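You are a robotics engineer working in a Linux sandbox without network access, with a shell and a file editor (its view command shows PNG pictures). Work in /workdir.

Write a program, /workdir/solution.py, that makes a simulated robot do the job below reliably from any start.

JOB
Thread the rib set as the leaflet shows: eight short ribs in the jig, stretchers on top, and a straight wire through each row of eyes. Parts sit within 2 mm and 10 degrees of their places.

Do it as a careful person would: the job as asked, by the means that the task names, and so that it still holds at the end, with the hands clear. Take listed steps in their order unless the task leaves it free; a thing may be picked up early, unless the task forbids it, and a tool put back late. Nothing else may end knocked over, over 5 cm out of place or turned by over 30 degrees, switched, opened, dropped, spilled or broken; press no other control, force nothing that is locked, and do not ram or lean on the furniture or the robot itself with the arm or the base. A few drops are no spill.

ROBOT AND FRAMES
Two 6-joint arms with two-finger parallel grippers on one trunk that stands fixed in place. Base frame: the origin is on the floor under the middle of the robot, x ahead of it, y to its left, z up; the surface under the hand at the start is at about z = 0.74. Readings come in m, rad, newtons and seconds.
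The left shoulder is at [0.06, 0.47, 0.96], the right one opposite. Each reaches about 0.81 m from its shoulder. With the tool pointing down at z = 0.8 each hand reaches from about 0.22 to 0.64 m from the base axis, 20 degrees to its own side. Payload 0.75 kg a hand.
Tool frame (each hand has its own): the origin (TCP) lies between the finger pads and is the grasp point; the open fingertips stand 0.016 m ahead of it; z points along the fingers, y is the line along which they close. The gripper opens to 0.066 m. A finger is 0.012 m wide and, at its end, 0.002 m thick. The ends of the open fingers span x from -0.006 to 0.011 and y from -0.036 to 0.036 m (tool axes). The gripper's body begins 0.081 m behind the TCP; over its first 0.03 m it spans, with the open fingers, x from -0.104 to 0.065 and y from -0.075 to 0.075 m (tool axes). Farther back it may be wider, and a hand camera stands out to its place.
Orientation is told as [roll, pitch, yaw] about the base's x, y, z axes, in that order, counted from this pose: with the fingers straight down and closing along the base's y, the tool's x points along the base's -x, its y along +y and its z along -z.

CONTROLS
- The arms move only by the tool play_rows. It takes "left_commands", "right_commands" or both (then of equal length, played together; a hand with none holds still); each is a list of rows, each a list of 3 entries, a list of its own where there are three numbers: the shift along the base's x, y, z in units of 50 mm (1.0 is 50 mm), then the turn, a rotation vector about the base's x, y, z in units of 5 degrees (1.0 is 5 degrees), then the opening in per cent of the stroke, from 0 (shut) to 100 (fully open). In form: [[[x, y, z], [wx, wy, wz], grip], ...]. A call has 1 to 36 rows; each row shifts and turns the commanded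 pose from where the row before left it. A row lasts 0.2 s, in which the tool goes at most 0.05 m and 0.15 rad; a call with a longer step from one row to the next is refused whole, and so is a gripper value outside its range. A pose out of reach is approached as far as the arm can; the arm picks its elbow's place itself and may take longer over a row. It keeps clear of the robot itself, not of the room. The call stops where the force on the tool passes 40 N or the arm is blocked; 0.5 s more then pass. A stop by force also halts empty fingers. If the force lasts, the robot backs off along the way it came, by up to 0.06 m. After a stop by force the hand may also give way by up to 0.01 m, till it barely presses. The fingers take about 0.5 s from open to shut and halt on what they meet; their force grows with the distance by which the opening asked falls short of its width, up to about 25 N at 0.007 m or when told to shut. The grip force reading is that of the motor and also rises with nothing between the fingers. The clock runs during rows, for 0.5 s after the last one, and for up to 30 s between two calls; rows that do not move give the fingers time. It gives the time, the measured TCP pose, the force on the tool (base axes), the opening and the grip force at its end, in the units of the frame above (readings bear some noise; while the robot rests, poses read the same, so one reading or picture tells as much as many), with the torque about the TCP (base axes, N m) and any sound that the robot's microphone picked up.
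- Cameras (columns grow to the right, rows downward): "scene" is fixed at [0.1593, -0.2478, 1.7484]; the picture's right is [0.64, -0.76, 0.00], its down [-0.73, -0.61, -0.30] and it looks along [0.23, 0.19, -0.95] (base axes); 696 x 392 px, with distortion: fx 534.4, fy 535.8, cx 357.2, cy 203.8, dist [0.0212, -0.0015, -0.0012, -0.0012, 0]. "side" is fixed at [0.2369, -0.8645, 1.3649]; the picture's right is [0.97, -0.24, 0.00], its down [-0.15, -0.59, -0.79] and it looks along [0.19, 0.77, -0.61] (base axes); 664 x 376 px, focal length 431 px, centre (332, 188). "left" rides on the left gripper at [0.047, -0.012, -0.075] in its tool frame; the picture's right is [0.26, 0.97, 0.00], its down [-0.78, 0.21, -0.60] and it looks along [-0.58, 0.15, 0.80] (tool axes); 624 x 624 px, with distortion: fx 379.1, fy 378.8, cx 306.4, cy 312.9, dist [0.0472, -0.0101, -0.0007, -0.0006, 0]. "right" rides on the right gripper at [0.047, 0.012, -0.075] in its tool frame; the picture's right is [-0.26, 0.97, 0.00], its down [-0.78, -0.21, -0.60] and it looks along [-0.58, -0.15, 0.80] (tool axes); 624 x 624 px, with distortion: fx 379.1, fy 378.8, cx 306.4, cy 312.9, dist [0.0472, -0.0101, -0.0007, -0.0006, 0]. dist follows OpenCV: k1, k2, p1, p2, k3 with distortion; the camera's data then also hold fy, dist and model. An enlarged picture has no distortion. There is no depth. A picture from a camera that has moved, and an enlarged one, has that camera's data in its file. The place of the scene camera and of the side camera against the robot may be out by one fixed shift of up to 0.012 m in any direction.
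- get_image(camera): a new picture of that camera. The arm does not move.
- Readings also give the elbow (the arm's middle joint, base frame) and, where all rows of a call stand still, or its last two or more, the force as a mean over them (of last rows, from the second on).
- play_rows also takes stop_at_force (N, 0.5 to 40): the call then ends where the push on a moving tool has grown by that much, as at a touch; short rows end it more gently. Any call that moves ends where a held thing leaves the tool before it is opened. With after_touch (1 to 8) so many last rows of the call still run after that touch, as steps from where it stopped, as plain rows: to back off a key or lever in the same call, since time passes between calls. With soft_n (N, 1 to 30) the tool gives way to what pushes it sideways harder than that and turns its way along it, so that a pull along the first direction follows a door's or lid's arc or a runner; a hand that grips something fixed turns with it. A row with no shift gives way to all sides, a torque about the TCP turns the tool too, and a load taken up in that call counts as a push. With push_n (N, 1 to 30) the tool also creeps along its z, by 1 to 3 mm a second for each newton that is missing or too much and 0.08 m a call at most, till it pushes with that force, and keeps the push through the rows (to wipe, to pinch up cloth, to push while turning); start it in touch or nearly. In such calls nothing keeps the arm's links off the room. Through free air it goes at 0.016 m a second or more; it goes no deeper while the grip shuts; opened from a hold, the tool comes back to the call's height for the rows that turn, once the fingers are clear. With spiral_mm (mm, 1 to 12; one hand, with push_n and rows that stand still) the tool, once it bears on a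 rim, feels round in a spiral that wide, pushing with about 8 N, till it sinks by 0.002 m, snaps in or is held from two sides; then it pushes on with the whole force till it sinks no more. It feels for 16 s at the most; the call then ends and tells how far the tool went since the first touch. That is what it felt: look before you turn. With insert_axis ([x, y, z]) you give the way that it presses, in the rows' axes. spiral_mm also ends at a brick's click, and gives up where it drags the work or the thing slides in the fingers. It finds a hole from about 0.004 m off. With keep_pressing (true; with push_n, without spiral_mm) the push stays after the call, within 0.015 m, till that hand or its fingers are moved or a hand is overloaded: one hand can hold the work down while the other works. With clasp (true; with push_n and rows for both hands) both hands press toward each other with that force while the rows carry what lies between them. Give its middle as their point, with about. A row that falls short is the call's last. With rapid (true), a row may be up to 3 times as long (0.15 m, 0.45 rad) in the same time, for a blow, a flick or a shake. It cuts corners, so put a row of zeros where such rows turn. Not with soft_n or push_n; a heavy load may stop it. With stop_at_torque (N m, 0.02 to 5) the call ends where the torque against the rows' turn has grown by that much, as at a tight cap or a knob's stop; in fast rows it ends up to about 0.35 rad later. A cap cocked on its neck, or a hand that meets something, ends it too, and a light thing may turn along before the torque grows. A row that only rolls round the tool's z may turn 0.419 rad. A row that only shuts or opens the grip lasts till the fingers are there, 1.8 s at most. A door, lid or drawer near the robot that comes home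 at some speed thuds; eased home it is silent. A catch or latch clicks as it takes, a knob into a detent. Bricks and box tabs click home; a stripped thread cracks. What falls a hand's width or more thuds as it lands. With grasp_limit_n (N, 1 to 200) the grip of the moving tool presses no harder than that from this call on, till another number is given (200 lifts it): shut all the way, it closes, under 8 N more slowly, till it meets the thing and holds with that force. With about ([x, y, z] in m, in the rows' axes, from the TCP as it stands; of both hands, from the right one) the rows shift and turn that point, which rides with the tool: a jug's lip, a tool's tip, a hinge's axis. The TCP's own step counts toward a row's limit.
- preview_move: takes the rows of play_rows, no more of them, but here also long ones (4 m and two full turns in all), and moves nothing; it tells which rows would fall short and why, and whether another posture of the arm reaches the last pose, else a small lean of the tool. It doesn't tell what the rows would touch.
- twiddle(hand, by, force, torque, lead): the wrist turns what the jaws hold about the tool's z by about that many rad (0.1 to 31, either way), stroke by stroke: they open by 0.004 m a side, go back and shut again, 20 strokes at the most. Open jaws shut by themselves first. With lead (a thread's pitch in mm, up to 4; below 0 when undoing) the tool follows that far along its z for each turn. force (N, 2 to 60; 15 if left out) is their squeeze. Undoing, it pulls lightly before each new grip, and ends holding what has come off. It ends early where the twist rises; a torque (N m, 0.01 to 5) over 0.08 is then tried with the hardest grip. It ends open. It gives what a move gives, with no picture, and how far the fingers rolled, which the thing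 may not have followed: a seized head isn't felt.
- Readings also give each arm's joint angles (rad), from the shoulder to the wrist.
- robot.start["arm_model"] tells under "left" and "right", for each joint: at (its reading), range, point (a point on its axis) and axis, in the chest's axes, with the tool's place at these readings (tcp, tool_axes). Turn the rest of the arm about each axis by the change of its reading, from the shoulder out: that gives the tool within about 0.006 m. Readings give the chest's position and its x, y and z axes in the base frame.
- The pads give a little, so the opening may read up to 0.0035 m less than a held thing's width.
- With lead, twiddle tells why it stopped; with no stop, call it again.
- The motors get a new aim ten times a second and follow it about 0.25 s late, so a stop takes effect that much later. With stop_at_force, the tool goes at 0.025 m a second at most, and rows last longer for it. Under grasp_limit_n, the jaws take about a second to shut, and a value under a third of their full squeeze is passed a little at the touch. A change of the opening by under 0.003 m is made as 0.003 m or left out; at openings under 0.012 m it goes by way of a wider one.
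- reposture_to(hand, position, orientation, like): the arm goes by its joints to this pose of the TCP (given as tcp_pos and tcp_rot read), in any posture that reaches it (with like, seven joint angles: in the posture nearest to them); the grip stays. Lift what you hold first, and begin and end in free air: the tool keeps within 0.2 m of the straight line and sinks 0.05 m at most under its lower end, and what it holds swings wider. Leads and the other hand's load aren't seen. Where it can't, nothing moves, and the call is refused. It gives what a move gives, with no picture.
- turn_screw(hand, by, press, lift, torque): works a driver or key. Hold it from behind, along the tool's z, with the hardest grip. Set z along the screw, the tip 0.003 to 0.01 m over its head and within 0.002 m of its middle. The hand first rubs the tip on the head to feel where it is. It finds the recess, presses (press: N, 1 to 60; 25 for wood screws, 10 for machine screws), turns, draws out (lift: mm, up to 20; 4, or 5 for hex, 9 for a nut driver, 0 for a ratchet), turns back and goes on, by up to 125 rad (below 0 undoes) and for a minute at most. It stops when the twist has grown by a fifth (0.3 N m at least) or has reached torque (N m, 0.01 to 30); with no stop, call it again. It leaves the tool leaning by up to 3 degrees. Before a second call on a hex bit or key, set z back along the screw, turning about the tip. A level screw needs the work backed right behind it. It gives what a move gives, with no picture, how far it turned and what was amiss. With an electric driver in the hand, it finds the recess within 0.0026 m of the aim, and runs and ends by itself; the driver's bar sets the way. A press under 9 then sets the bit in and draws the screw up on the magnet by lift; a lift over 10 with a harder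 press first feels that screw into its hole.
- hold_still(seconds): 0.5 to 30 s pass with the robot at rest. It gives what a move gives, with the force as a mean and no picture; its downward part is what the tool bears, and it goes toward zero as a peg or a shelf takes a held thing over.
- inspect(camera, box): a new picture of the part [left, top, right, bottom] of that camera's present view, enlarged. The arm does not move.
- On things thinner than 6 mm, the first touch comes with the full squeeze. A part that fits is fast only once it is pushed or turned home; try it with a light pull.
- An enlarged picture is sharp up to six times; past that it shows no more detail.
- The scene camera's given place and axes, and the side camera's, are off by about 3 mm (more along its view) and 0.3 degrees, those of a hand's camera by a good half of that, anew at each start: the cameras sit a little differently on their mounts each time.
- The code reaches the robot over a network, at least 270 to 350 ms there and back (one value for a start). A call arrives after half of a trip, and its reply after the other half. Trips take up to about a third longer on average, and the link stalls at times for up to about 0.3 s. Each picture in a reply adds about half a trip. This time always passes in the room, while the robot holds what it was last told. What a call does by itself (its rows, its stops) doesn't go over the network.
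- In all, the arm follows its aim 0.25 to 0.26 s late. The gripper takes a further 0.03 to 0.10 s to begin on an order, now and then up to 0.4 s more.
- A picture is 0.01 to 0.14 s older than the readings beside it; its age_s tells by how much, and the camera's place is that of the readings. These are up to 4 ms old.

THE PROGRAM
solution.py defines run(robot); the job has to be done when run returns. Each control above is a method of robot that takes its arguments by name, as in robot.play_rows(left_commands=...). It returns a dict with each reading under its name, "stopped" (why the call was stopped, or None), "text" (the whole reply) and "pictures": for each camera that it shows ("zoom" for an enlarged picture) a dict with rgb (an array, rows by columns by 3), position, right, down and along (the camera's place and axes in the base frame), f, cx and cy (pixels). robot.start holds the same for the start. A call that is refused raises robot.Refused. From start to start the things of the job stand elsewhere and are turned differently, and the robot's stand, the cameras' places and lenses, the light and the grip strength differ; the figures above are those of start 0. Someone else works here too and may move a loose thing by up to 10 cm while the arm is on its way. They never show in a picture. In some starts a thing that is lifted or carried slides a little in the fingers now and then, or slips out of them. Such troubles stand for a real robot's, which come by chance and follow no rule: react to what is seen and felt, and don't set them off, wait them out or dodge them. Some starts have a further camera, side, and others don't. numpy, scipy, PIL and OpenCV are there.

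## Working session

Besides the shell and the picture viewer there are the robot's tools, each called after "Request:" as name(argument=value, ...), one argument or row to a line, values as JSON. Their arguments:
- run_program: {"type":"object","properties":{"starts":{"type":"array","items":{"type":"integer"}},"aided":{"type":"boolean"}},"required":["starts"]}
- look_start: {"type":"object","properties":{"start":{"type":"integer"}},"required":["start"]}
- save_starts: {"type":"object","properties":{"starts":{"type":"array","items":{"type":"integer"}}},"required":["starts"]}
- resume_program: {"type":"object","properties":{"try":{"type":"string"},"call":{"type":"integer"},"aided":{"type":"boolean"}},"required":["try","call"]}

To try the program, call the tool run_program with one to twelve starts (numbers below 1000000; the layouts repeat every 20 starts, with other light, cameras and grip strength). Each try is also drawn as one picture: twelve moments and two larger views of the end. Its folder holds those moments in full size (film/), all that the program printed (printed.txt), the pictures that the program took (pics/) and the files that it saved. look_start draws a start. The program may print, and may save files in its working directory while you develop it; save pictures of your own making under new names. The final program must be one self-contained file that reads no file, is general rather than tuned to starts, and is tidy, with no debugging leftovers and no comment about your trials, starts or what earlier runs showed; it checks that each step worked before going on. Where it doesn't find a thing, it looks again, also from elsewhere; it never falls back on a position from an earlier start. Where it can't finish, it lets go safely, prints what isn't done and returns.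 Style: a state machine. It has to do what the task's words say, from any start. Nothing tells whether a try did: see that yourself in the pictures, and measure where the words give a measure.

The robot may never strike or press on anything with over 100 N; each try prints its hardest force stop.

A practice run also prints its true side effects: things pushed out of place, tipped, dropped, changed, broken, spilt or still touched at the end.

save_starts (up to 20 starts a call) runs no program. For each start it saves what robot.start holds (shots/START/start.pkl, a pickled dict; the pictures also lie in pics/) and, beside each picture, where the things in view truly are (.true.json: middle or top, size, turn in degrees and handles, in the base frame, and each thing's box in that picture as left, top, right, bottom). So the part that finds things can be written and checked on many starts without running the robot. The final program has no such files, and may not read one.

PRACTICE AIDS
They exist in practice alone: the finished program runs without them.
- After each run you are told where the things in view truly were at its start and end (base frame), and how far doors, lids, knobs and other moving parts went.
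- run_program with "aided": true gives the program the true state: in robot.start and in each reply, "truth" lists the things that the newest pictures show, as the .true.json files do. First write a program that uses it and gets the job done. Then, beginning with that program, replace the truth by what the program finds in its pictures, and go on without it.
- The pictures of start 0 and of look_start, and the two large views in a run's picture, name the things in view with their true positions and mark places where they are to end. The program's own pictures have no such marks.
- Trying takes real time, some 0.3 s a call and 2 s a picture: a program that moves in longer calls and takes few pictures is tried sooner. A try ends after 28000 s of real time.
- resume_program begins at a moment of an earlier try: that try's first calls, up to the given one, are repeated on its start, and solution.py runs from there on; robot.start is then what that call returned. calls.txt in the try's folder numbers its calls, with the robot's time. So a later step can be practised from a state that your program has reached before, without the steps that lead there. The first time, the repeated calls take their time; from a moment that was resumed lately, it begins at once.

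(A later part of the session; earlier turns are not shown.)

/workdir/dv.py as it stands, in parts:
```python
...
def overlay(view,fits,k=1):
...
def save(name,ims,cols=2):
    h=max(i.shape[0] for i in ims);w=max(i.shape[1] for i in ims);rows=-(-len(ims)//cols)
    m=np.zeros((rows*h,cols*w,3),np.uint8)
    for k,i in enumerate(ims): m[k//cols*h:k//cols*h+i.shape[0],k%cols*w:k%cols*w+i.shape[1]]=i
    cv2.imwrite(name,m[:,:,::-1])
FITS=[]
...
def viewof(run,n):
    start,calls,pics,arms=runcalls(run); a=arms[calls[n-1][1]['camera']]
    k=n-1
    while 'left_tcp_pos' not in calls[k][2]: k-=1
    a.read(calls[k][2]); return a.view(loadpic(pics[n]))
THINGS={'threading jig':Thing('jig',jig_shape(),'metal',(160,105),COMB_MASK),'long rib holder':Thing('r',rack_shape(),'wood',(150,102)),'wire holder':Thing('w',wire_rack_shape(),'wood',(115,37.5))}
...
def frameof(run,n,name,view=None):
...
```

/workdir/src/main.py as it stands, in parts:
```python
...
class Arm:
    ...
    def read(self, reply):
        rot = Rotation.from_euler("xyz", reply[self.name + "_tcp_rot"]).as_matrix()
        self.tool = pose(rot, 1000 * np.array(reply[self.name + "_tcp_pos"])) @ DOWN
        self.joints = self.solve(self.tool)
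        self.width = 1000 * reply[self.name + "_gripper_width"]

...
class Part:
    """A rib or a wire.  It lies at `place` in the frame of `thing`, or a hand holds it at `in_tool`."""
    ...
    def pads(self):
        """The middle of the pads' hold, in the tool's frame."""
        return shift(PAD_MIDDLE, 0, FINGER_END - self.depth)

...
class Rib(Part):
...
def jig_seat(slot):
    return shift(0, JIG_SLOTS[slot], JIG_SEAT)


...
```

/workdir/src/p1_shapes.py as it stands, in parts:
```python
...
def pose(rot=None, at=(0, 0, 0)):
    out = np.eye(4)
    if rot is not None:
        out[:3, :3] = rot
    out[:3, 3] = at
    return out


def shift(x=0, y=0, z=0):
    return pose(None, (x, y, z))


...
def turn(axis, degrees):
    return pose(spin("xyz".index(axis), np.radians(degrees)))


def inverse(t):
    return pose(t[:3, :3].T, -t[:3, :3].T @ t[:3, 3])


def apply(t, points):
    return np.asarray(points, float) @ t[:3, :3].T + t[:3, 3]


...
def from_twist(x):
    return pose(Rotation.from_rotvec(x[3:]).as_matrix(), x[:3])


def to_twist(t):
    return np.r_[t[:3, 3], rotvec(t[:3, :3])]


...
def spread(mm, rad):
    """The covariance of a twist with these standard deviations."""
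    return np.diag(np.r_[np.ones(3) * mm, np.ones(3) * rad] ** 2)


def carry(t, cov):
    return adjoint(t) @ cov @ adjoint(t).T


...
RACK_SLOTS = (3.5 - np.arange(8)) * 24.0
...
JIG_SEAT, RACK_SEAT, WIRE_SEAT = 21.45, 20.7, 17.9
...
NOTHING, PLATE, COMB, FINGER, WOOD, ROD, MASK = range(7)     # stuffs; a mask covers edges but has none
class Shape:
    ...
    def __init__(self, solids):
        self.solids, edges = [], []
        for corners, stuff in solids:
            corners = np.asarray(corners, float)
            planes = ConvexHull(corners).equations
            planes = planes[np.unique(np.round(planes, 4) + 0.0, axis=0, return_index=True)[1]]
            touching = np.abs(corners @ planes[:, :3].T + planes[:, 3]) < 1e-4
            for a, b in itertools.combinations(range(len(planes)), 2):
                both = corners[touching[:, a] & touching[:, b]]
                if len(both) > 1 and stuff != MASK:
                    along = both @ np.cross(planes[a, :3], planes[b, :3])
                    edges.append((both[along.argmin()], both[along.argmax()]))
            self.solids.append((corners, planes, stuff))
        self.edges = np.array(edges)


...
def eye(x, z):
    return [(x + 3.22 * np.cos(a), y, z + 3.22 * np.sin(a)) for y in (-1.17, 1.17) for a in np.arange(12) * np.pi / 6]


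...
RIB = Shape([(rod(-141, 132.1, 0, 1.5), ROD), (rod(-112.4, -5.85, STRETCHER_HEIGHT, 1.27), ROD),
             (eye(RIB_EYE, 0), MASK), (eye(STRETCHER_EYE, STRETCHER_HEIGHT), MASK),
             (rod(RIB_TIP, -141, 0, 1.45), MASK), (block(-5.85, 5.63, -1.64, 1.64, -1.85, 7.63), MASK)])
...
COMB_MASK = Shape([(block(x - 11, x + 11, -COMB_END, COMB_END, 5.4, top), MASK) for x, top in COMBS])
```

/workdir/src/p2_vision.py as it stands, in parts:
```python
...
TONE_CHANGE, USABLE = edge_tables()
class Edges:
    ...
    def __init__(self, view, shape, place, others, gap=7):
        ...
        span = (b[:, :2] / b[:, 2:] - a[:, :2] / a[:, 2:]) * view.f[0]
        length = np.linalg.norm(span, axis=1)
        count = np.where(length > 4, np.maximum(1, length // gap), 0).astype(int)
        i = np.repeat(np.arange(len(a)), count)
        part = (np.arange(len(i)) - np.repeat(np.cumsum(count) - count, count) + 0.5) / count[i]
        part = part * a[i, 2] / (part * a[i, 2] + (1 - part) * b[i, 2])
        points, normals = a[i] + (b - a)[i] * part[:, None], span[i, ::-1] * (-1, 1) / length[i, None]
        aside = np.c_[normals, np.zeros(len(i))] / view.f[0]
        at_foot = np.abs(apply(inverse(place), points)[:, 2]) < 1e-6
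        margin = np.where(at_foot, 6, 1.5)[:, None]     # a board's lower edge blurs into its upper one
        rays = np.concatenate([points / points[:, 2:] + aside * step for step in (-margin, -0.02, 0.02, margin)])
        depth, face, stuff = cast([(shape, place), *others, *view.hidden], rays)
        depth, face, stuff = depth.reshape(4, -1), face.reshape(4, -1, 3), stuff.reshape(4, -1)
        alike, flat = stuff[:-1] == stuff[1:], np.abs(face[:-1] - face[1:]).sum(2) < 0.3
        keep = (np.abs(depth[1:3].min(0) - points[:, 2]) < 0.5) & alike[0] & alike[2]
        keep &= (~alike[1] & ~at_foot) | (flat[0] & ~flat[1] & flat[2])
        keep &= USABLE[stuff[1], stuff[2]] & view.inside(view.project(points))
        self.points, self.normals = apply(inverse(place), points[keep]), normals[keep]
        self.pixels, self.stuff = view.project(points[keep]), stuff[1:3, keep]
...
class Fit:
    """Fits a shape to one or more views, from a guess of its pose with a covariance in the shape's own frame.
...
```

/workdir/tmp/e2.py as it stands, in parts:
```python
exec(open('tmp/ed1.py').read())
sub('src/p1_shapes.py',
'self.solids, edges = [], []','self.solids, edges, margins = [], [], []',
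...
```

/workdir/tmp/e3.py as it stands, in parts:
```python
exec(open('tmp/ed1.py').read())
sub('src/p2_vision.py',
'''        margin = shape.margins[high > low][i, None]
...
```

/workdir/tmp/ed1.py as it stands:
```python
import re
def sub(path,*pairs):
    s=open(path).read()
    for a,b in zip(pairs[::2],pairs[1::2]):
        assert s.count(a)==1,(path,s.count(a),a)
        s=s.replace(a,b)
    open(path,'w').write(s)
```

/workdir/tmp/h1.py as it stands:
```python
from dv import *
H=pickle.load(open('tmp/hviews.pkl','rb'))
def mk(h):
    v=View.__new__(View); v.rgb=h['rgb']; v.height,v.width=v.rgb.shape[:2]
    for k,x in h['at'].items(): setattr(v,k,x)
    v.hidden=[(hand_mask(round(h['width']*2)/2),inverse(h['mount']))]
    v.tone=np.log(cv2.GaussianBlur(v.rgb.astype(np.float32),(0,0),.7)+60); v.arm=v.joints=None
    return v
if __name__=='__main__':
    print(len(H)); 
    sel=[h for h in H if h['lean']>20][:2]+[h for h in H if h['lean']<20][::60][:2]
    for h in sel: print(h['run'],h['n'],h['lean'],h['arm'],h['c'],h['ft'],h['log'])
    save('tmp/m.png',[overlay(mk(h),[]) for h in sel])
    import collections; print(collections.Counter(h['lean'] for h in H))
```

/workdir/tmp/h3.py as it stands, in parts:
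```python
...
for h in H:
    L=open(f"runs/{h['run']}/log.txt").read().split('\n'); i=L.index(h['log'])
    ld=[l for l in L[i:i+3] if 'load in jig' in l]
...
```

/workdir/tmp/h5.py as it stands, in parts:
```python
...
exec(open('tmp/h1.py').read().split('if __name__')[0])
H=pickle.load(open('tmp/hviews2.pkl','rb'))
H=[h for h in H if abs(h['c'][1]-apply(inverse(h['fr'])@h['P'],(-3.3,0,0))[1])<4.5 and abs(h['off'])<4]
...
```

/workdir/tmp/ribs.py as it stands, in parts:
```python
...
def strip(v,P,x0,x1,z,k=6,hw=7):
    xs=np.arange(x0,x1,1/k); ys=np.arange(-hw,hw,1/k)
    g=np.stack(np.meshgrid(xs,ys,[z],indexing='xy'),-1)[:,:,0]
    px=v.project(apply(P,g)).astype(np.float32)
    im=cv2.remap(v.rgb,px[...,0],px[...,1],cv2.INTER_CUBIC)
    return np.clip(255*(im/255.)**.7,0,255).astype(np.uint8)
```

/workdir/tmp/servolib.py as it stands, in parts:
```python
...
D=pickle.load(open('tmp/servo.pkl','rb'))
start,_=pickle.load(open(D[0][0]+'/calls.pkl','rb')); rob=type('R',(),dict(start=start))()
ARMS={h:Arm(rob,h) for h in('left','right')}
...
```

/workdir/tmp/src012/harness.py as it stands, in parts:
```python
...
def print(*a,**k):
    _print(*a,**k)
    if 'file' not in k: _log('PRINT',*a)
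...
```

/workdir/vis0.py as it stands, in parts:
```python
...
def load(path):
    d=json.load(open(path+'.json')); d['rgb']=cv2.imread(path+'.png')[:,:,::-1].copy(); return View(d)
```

```bash
cd /workdir; awk '$1>=33 && $1<=43' runs/012_start24/log.txt | cut -c1-170; awk '$1>=86 && $1<=91' runs/012_start33/log.txt | cut -c1-170
```

```text
  33  110.3   rows r 28 w 66.1 ff 0.0 F [2.1, 1.0, 0.3] 
  33  110.3   travel r at [ 289. -470.  960.] miss [0.90 -0.40 0.00 |0.0 2.0 -2.0] q [-0.   -0.37  2.29 -0.    1.23 -0.  ]
  34  117.8   rows l 33 w 66.1 ff 0.1 F [-3.1, 2.3, 1.0] 
  34  117.8   travel l at [462. 238. 821.] miss [-1.45 -0.93 0.73 |2.7 -1.6 6.5] q [-0.53  0.43  1.86  0.01  0.56  2.67]
  35  117.8   fit 53 n 274 share 0.85 weak 0.70 [-0.61 0.62 -0.42 |-0.4 0.1 -3.3] sd [0.03 0.04 0.07 |0.9 0.7 0.3]
  35  117.8   sight rib holder ok
  35  117.8   fit RIB n 137 share 0.77 weak 0.64 [-0.05 0.32 -0.17 |66.3 -0.5 2.9] sd [1.00 0.04 0.50 |9.0 3.0 0.5]
  35  117.8   part rib [ 115.05   35.83   19.88 -134.95   35.52   20.14] roll 13.6
  36  119.9   rows l 1 w 14.6 ff 0.1 F [-1.0, 1.2, 0.5] 
  37  122.8   rows l 10 w 14.6 ff 0.1 F [-3.5, 2.1, 1.1] 
  37  122.8   move l at [475. 228. 766.] miss [-1.10 -0.84 1.37 |2.4 -0.6 1.3] q [-0.5   0.58  1.83 -0.16  0.41  2.84]
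  38  122.8   fit 53 n 65 share 0.60 weak 0.46 [-0.29 0.14 -0.01 |-0.1 3.1 0.4] sd [0.13 0.18 0.11 |1.8 1.1 2.1]
  38  122.8   fit 53 n 65 share 0.55 weak 0.03 [-1.13 -0.04 -0.26 |-0.0 0.4 2.3] sd [0.44 0.61 0.21 |2.7 1.4 6.3]
  38  122.8   sight rib holder ok
  38  122.8   fit RIB n 150 share 0.86 weak 0.82 [-0.00 0.02 -0.09 |23.6 -0.1 0.1] sd [1.00 0.06 0.48 |6.2 3.0 0.5]
  38  122.8   part rib [ 115.05   35.79   19.78 -134.95   35.46   20.08] roll 14.9
  39  124.9   rows l 2 w 14.6 ff 0.1 F [3.9, -2.2, -2.3] 
  39  124.9   move l at [474. 228. 768.] miss [-1.20 -0.12 -0.42 |2.0 0.6 -1.0] q [-0.49  0.58  1.84 -0.23  0.4   2.9 ]
  40  126.2   rows l 1 w 1.7 ff 33.2 F [1.3, -1.6, -1.0] 
  41  128.1     TRUTH short black rib [405. 280. 770.] -90.0 [  4. 283.  12.]
  41  128.1     TRUTH short black rib [405. 256. 770.] -90.0 [  4. 283.  12.]
  41  128.1     TRUTH short black rib [412. 232. 776.] 90.0 [  4. 283.  12.]
  41  128.1     TRUTH short black rib [405. 208. 770.] -90.0 [  4. 283.  12.]
  41  128.1     TRUTH short black rib [412. 160. 770.] 90.0 [  4. 283.  12.]
  41  128.1     TRUTH short black rib [406. 136. 770.] -90.0 [  4. 283.  12.]
  41  128.1     TRUTH short black rib [405. 112. 770.] -90.0 [  4. 283.  12.]
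  41  128.1     TRUTH long rib holder [409. 196. 760.] -90.0 [205. 300.  29.]
  41  128.1   rows l 5 w 1.7 ff 33.2 F [3.7, -1.9, -5.7] 
  41  128.1   move l at [472. 229. 778.] miss [-2.22 -1.17 2.94 |-0.3 -7.0 -0.7] q [-0.49  0.55  1.84 -0.23  0.43  2.9 ]
  41  128.1 STATE lay_rib slot 1 [('l', -68, -15)] real 181
  41  128.1   doubt l jig 1.6
  42  136.2     TRUTH short black rib [405. 280. 764.] -90.0 [  4. 283.  12.]
  42  136.2     TRUTH short black rib [405. 256. 764.] -90.0 [  4. 283.  12.]
  42  136.2     TRUTH short black rib [407. -10. 819.] -91.0 [  4. 283.  12.]
  42  136.2     TRUTH short black rib [405. 208. 764.] -90.0 [  4. 283.  12.]
  42  136.2     TRUTH short black rib [411. 160. 764.] 90.0 [  4. 283.  12.]
  42  136.2     TRUTH short black rib [405. 136. 764.] -90.0 [  4. 283.  12.]
  42  136.2     TRUTH short black rib [405. 112. 764.] -90.0 [  4. 283.  12.]
  42  136.2   rows l 36 w 1.7 ff 32.8 F [-3.4, 5.1, 0.9] 
  43  138.1     TRUTH short black rib [406.  -9. 793.] -90.0 [  4. 283.  12.]
  43  138.1   rows l 5 w 1.7 ff 33.2 F [1.3, -1.8, 1.2] 
  43  138.1   travel l at [343.  -9. 797.] miss [-0.36 0.59 0.87 |-3.7 2.5 -1.4] q [-0.98  1.09  0.67 -0.17  1.55 -0.91]
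  86  235.0   fit 53 n 93 share 0.76 weak 0.59 [-0.18 -0.54 0.04 |-2.9 1.8 0.7] sd [0.20 0.14 0.10 |1.2 1.5 1.6]
  86  235.0   sight rib holder ok
  86  235.0   fit RIB n 151 share 0.85 weak 0.80 [-0.00 0.03 -0.15 |35.6 -0.3 -0.7] sd [1.00 0.06 0.48 |6.4 3.0 0.5]
  86  235.0   part rib [ 115.05   35.56   19.79 -134.95   35.5    19.46] roll 15.3
  87  236.8   rows l 2 w 15.0 ff 0.2 F [3.7, -2.0, -1.9] 
  87  236.8   move l at [481. 284. 770.] miss [-0.65 -1.32 0.77 |5.5 1.4 -0.5] q [-0.37  0.53  1.95 -0.38  0.32  3.03]
  88  238.1   rows l 2 w 15.0 ff 0.1 F [-1.9, -0.3, -2.9] 
  88  238.1   move l at [482. 284. 771.] miss [0.45 -0.86 -0.50 |4.4 0.3 3.2] q [-0.36  0.52  1.94 -0.38  0.33  3.03]
  89  239.3   rows l 1 w 1.6 ff 33.2 F [-0.9, -1.1, 0.5] 
  90  241.2     TRUTH short black rib [406. 325. 770.] -86.0 [  4. 283.  12.]
  90  241.2     TRUTH short black rib [416. 278. 776.] 94.0 [  4. 283.  12.]
  90  241.2     TRUTH short black rib [412. 229. 770.] -86.0 [  4. 283.  12.]
  90  241.2     TRUTH short black rib [420. 206. 770.] 94.0 [  4. 283.  12.]
  90  241.2     TRUTH short black rib [417. 157. 770.] -86.0 [  4. 283.  12.]
  90  241.2     TRUTH long rib holder [415. 242. 760.] -86.0 [205. 300.  29.]
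  90  241.2   rows l 5 w 1.6 ff 33.4 F [1.2, 0.4, -5.5] 
  90  241.2   move l at [481. 284. 783.] miss [-2.51 -1.27 2.57 |3.0 -8.7 -2.5] q [-0.36  0.49  1.94 -0.35  0.36  2.99]
  90  241.2 STATE lay_rib slot 3 [('l', -68, -15)] real 337
  90  241.2   doubt l jig 1.6
  91  249.3     TRUTH short black rib [409.  -5. 820.] -91.0 [  4. 283.  12.]
  91  249.3   rows l 36 w 1.6 ff 33.0 F [-4.5, 7.1, 1.2] 
```

```bash
cd /workdir; cat > tmp/e4.py <<'E'
exec(open('tmp/ed1.py').read())
sub('src/p1_shapes.py','self.solids, edges = [], []','self.solids, self.base, edges = [], solids[0][1], []')
sub('src/p2_vision.py',
'''        at_foot = np.abs(apply(inverse(place), points)[:, 2]) < 1e-6
        margin = np.where(at_foot, 6, 1.5)[:, None]     # a board's lower edge blurs into its upper one
''','''        at_foot = (shape.base == PLATE) & (np.abs(apply(inverse(place), points)[:, 2]) < 1e-6)
        margin = np.where(at_foot, 6, 1.5)[:, None]     # the thin plate's lower edge blurs into its upper one
''')
E
python3 tmp/e4.py; ./build.sh
cat > tmp/v4.py <<'E'
from dv import *
import re
# views of a rib in the holder just before grasping
out=[]
for d in sorted(glob.glob('runs/012_start*')):
    run=os.path.basename(d); L=open(d+'/log.txt').read().split('\n'); st=''; seen=0
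    for i,l in enumerate(L):
        w=l.split()
        if ' STATE ' in l: st=w[3]
        if st=='take_rib' and ' fit RIB ' in l and 'rib holder ok' in L[i-1]:
            sh=float(w[7]); seen+=1
            if sh>.7 and seen%5: continue
            if seen>17: break
            p=np.array(re.findall(r'-?\d+\.?\d*',L[i+1].split('rib')[1])[:6],float).reshape(2,3) if ' part ' in L[i+1] else None
            if p is None: continue
            v,fr,f=frameof(run,int(w[0]),'long rib holder'); FITS.clear()
            if f.share<.55: continue
            y=RACK_SLOTS[np.abs(RACK_SLOTS-p[0,1]).argmin()]
            out.append(dict(run=run,n=int(w[0]),rgb=v.rgb,at={k:getattr(v,k) for k in('f','centre','dist','place')},mount=v.arm.mount.copy(),width=v.arm.width,fr=fr,place=shift(0,y,RACK_SEAT)@turn('z',180*(p[0,0]>0)),share=sh))
pickle.dump(out,open('tmp/pviews.pkl','wb')); print(len(out))
E
python3 - < tmp/v4.py
cat > tmp/v5.py <<'E'
from dv import *
exec(open('tmp/h1.py').read().split('if __name__')[0])
S=pickle.load(open('tmp/pviews.pkl','rb')); V=[mk(o) for o in S]; bare=THINGS['long rib holder'].bare
for vec in ((1,1,1),(1.6,.4,-1),(1.6,.6,-.5),(2,.5,-.8)):
    c=np.array(vec,float); c/=np.linalg.norm(c) if vec!=(2,.5,-.8) else 1; main.TONE_CHANGE[ROD,WOOD]=c; main.TONE_CHANGE[WOOD,ROD]=-c
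    R=[]
    for o,v in zip(S,V):
        f=Fit(RIB,[(v,o['fr'])],o['place']@shift(0,0,-.5),Part.KNOWN,[(bare,np.eye(4))]); e=Fit(RIB,[(v,o['fr'])],shift(0,12,0)@o['place'],Part.KNOWN,[(bare,np.eye(4))]); FITS.clear()
        R.append((f.share,(inverse(o['place'])@f.pose@shift(-65))[1,3],e.share))
    R=np.array(R); print(vec,'share',np.sort(R[:,0])[:8],'mean %.2f'%R[:,0].mean(),'lat sd %.2f max %.2f'%(R[:,1].std(),np.abs(R[:,1]).max()),'empty',np.sort(R[:,2])[-5:])
E
python3 - < tmp/v5.py
```

```text
73
(1, 1, 1) share [0.   0.01 0.02 0.05 0.06 0.55 0.59 0.6 ] mean 0.68 lat sd 0.63 max 1.54 empty [0.1  0.11 0.12 0.12 0.26]
(1.6, 0.4, -1) share [0.   0.   0.   0.04 0.05 0.56 0.59 0.59] mean 0.68 lat sd 0.62 max 1.56 empty [0.01 0.04 0.04 0.04 0.13]
(1.6, 0.6, -0.5) share [0.   0.   0.   0.04 0.06 0.55 0.56 0.57] mean 0.68 lat sd 0.62 max 1.54 empty [0.01 0.02 0.03 0.06 0.2 ]
(2, 0.5, -0.8) share [0.   0.01 0.02 0.05 0.07 0.58 0.6  0.62] mean 0.69 lat sd 0.62 max 1.55 empty [0.08 0.09 0.12 0.16 0.19]
```

```bash
cd /workdir; cat > tmp/v5.py <<'E'
from dv import *
exec(open('tmp/h1.py').read().split('if __name__')[0])
S=pickle.load(open('tmp/pviews.pkl','rb')); bare=THINGS['long rib holder'].bare; ims=[]
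for o in S:
    if o['share']>.6: continue
    v=mk(o); r=[]
    for vec in ((1,1,1),(1.6,.4,-1),(2,.5,-.8)):
        c=np.array(vec,float); c/=np.linalg.norm(c) if vec!=(2,.5,-.8) else 1; main.TONE_CHANGE[ROD,WOOD]=c; main.TONE_CHANGE[WOOD,ROD]=-c
        f=Fit(RIB,[(v,o['fr'])],o['place']@shift(0,0,-.5),Part.KNOWN,[(bare,np.eye(4))]); r.append(f.share)
    print(o['run'],o['n'],o['share'],np.array(r))
    if o['run']=='012_start24' and o['n'] in(138,141): ims+=[overlay(v,[]),overlay(v,[f])]
save('tmp/m.png',ims)
E
python3 - < tmp/v5.py
```

```text
012_start24 109 0.59 [0.73 0.74 0.75]
012_start24 138 0.45 [0.65 0.6  0.62]
012_start24 141 0.42 [0.62 0.67 0.68]
012_start24 157 0.4 [0.6  0.59 0.6 ]
012_start24 173 0.38 [0.61 0.59 0.62]
012_start24 189 0.07 [0.05 0.04 0.05]
012_start24 205 0.38 [0.59 0.56 0.58]
012_start24 221 0.42 [0.62 0.59 0.62]
012_start25 62 0.55 [0.68 0.68 0.69]
012_start25 177 0.55 [0.64 0.72 0.68]
012_start26 46 0.6 [0.55 0.62 0.63]
012_start29 144 0.49 [0.67 0.71 0.72]
012_start31 82 0.55 [0.69 0.65 0.69]
012_start33 17 0.59 [0.74 0.78 0.73]
012_start35 148 0.5 [0.67 0.66 0.71]
012_start35 151 0.6 [0.61 0.66 0.68]
```

View /workdir/tmp/m.png

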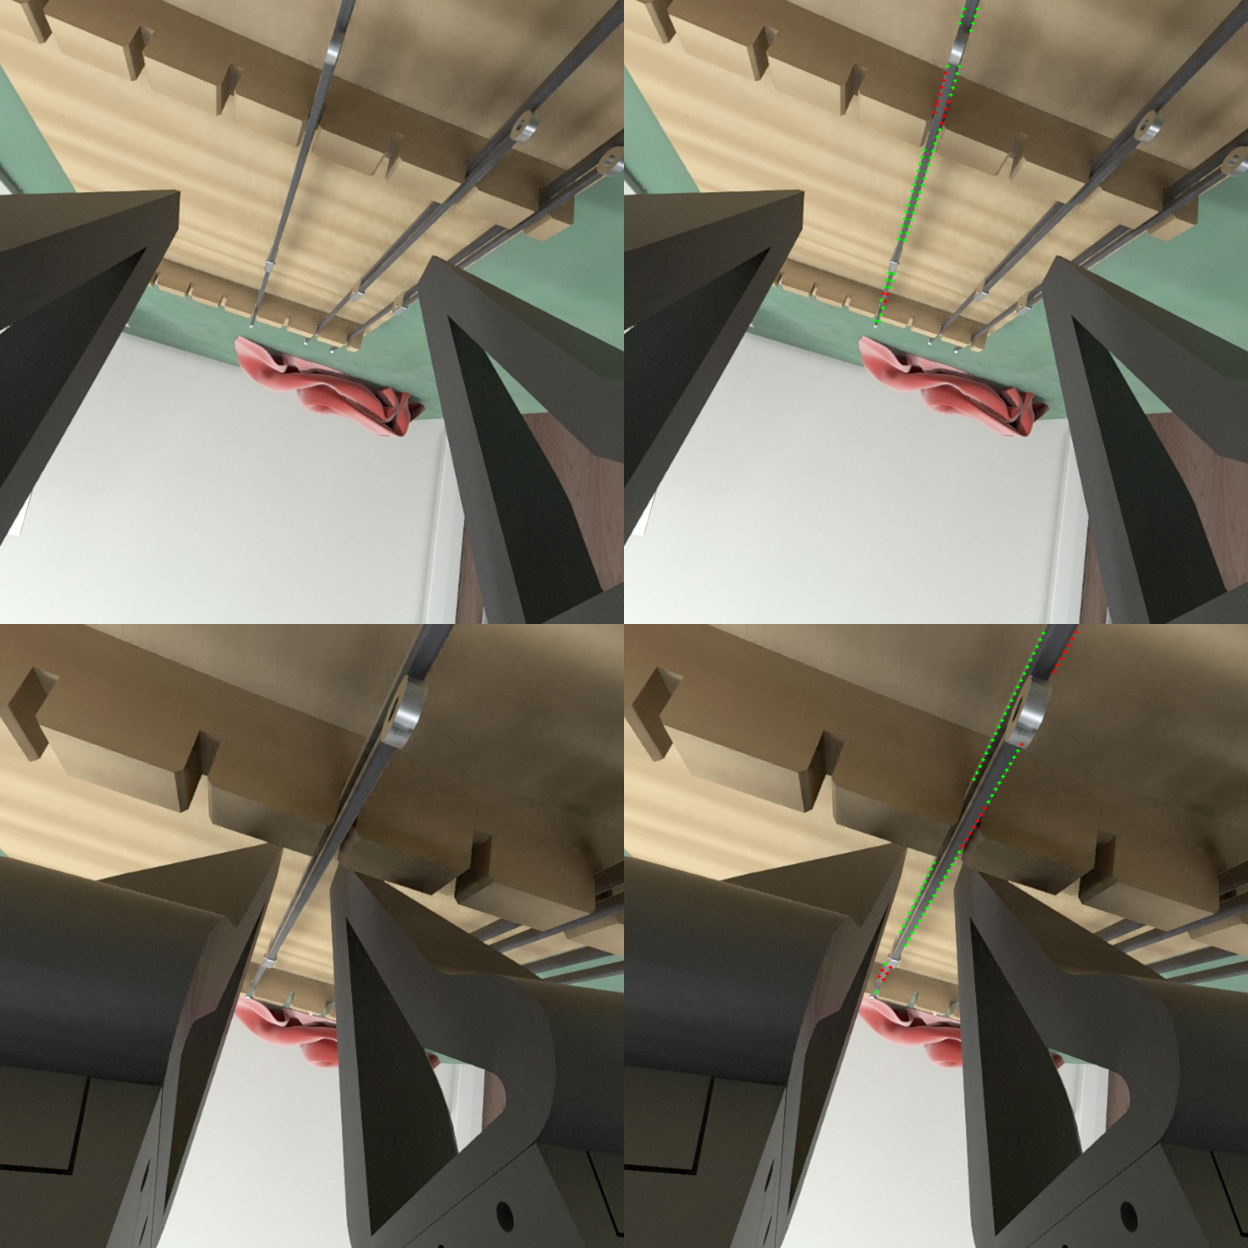

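```bash
cd /workdir; python3 - <<'E'
import glob,numpy as np
S=[];E=[];R=[]
for d in sorted(glob.glob('runs/012_*')):
    L=[l.split() for l in open(d+'/log.txt') if 'TRUTH' not in l]; st=''
    for i,w in enumerate(L[:-4]):
        if len(w)>3 and w[2]=='STATE': st=w[3]
        if len(w)>3 and w[2:4]==['fit','RIB'] and L[i+2][2]=='bands':
            b=[float(x) for x in ' '.join(L[i+2][3:]).strip('[]').split()]
            (S if L[i+3][2] in('gap','ALONG') else E).append((float(w[7]),d[-2:],w[0],b))
        if st=='take_rib' and len(w)>3 and w[2]=='part' and 'sight' in L[i-2][2]: R.append(abs(float(w[-1])))
S.sort(); print(len(S),S[:12]); e=np.array([x[0] for x in E if min(x[3][0],x[3][2])<.15]); print(len(e),np.percentile(e,[50,90,99,100])); print(np.percentile(R,[10,50,75,90,97,100]))
E
```

```text
1201 [(0.09, '34', '221', [0.16, 3.95, 0.35, 1.52]), (0.12, '24', '414', [0.2, 4.12, 0.16, 3.28]), (0.12, '24', '430', [0.31, 3.6, 0.17, 3.16]), (0.12, '34', '156', [0.4, 4.1, 0.33, 3.33]), (0.15, '24', '186', [0.31, 3.73, 0.31, 2.34]), (0.15, '24', '298', [0.3, 4.16, 0.2, 2.99]), (0.63, '32', '11', [0.77, 6.05, 0.82, 3.61]), (0.69, '25', '11', [0.64, 6.5, 0.61, 3.43]), (0.72, '35', '11', [0.89, 6.34, 0.7, 2.9]), (0.73, '28', '590', [0.6, 6.41, 0.63, 3.22]), (0.74, '24', '11', [0.78, 6.46, 0.66, 2.96]), (0.74, '25', '261', [0.55, 6.21, 0.67, 3.42])]
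911 [0.06 0.19 0.21 0.34]
[ 0.4    2.55   5.575 10.9   13.185 15.3  ]
```

```bash
cd /workdir; cat > tmp/h6.py <<'E'
from dv import *
import re
H=[h for h in pickle.load(open('tmp/hviews2.pkl','rb')) if h['run'][:3]=='012']
exec(open('tmp/h1.py').read().split('if __name__')[0].replace("H=pickle.load","_=pickle.load"))
PLAY=spread((1,.3,2),(.04,.02,.01))
def insp(v,cam,it,others=()):
    foot=shift((inverse(it)@Rib(None,None).pads())[0,3]); f=Fit(RIB,[(v,cam)],it,carry(foot,PLAY),others)
    x=to_twist(inverse(it@foot)@f.pose@foot)*(0,0,1,0,1,1); y=x.copy(); x[4]-=np.clip(x[4],-.025,.025)
    return it@foot@from_twist(x)@inverse(foot),y,f
R=[];ims=[]
for h in H:
    L=open(f"runs/{h['run']}/log.txt").read().split('\n'); i=L.index(h['log'])
    nx=[l for l in L[i+1:i+40] if ' fit RIB' in l or 'STATE' in l][0]
    if 'STATE' in nx: continue
    n=int(nx.split()[0]); cam=inverse(h['mount']); it,x1,f1=insp(mk(h),cam,h['it']); v=viewof(h['run'],n)
    _,x2,f2=insp(v,cam,it); _,x3,f3=insp(v,cam,it,[(COMB_MASK,it@inverse(jig_seat(h['slot'])))]); FITS.clear()
    R.append((f1.share,f2.share,f3.share,f3.count,x1[5]*1e3,x2[5]*1e3,x3[5]*1e3,x2[2],x3[2]))
    if f3.share<.6 or abs(x3[5])>.008: print(h['run'],n,h['arm'],h['lean'],np.array(R[-1])); ims.append(overlay(v,[f3]))
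R=np.array(R); print(len(R),'mean',R.mean(0),'\nsd',R.std(0),'\nmin',R.min(0)); ims and save('tmp/m.png',ims[:4])
E
python3 - < tmp/h6.py
```

```text
012_start24 49 l -15 [  0.86   0.76   0.98  28.     0.55 -13.52  -9.35   0.19   0.35]
012_start25 134 l 5 [ 0.77  0.81  0.87 32.   13.45  4.12  9.92  0.47  0.87]
012_start25 191 l 10 [ 0.72  0.66  0.86 30.   14.5  -4.08  9.35  0.08  1.04]
012_start35 160 l 35 [  0.81   0.68   0.6    9.     3.3  -11.66  -2.86  -0.26   0.37]
86 mean [ 0.83  0.61  0.92 27.52  3.37 -4.73 -1.85  0.08  0.41] 
sd [ 0.07  0.14  0.07  5.71  7.82 10.32  3.19  0.52  0.38] 
min [  0.65   0.35   0.6    9.   -19.67 -27.62  -9.35  -1.09  -0.57]
```

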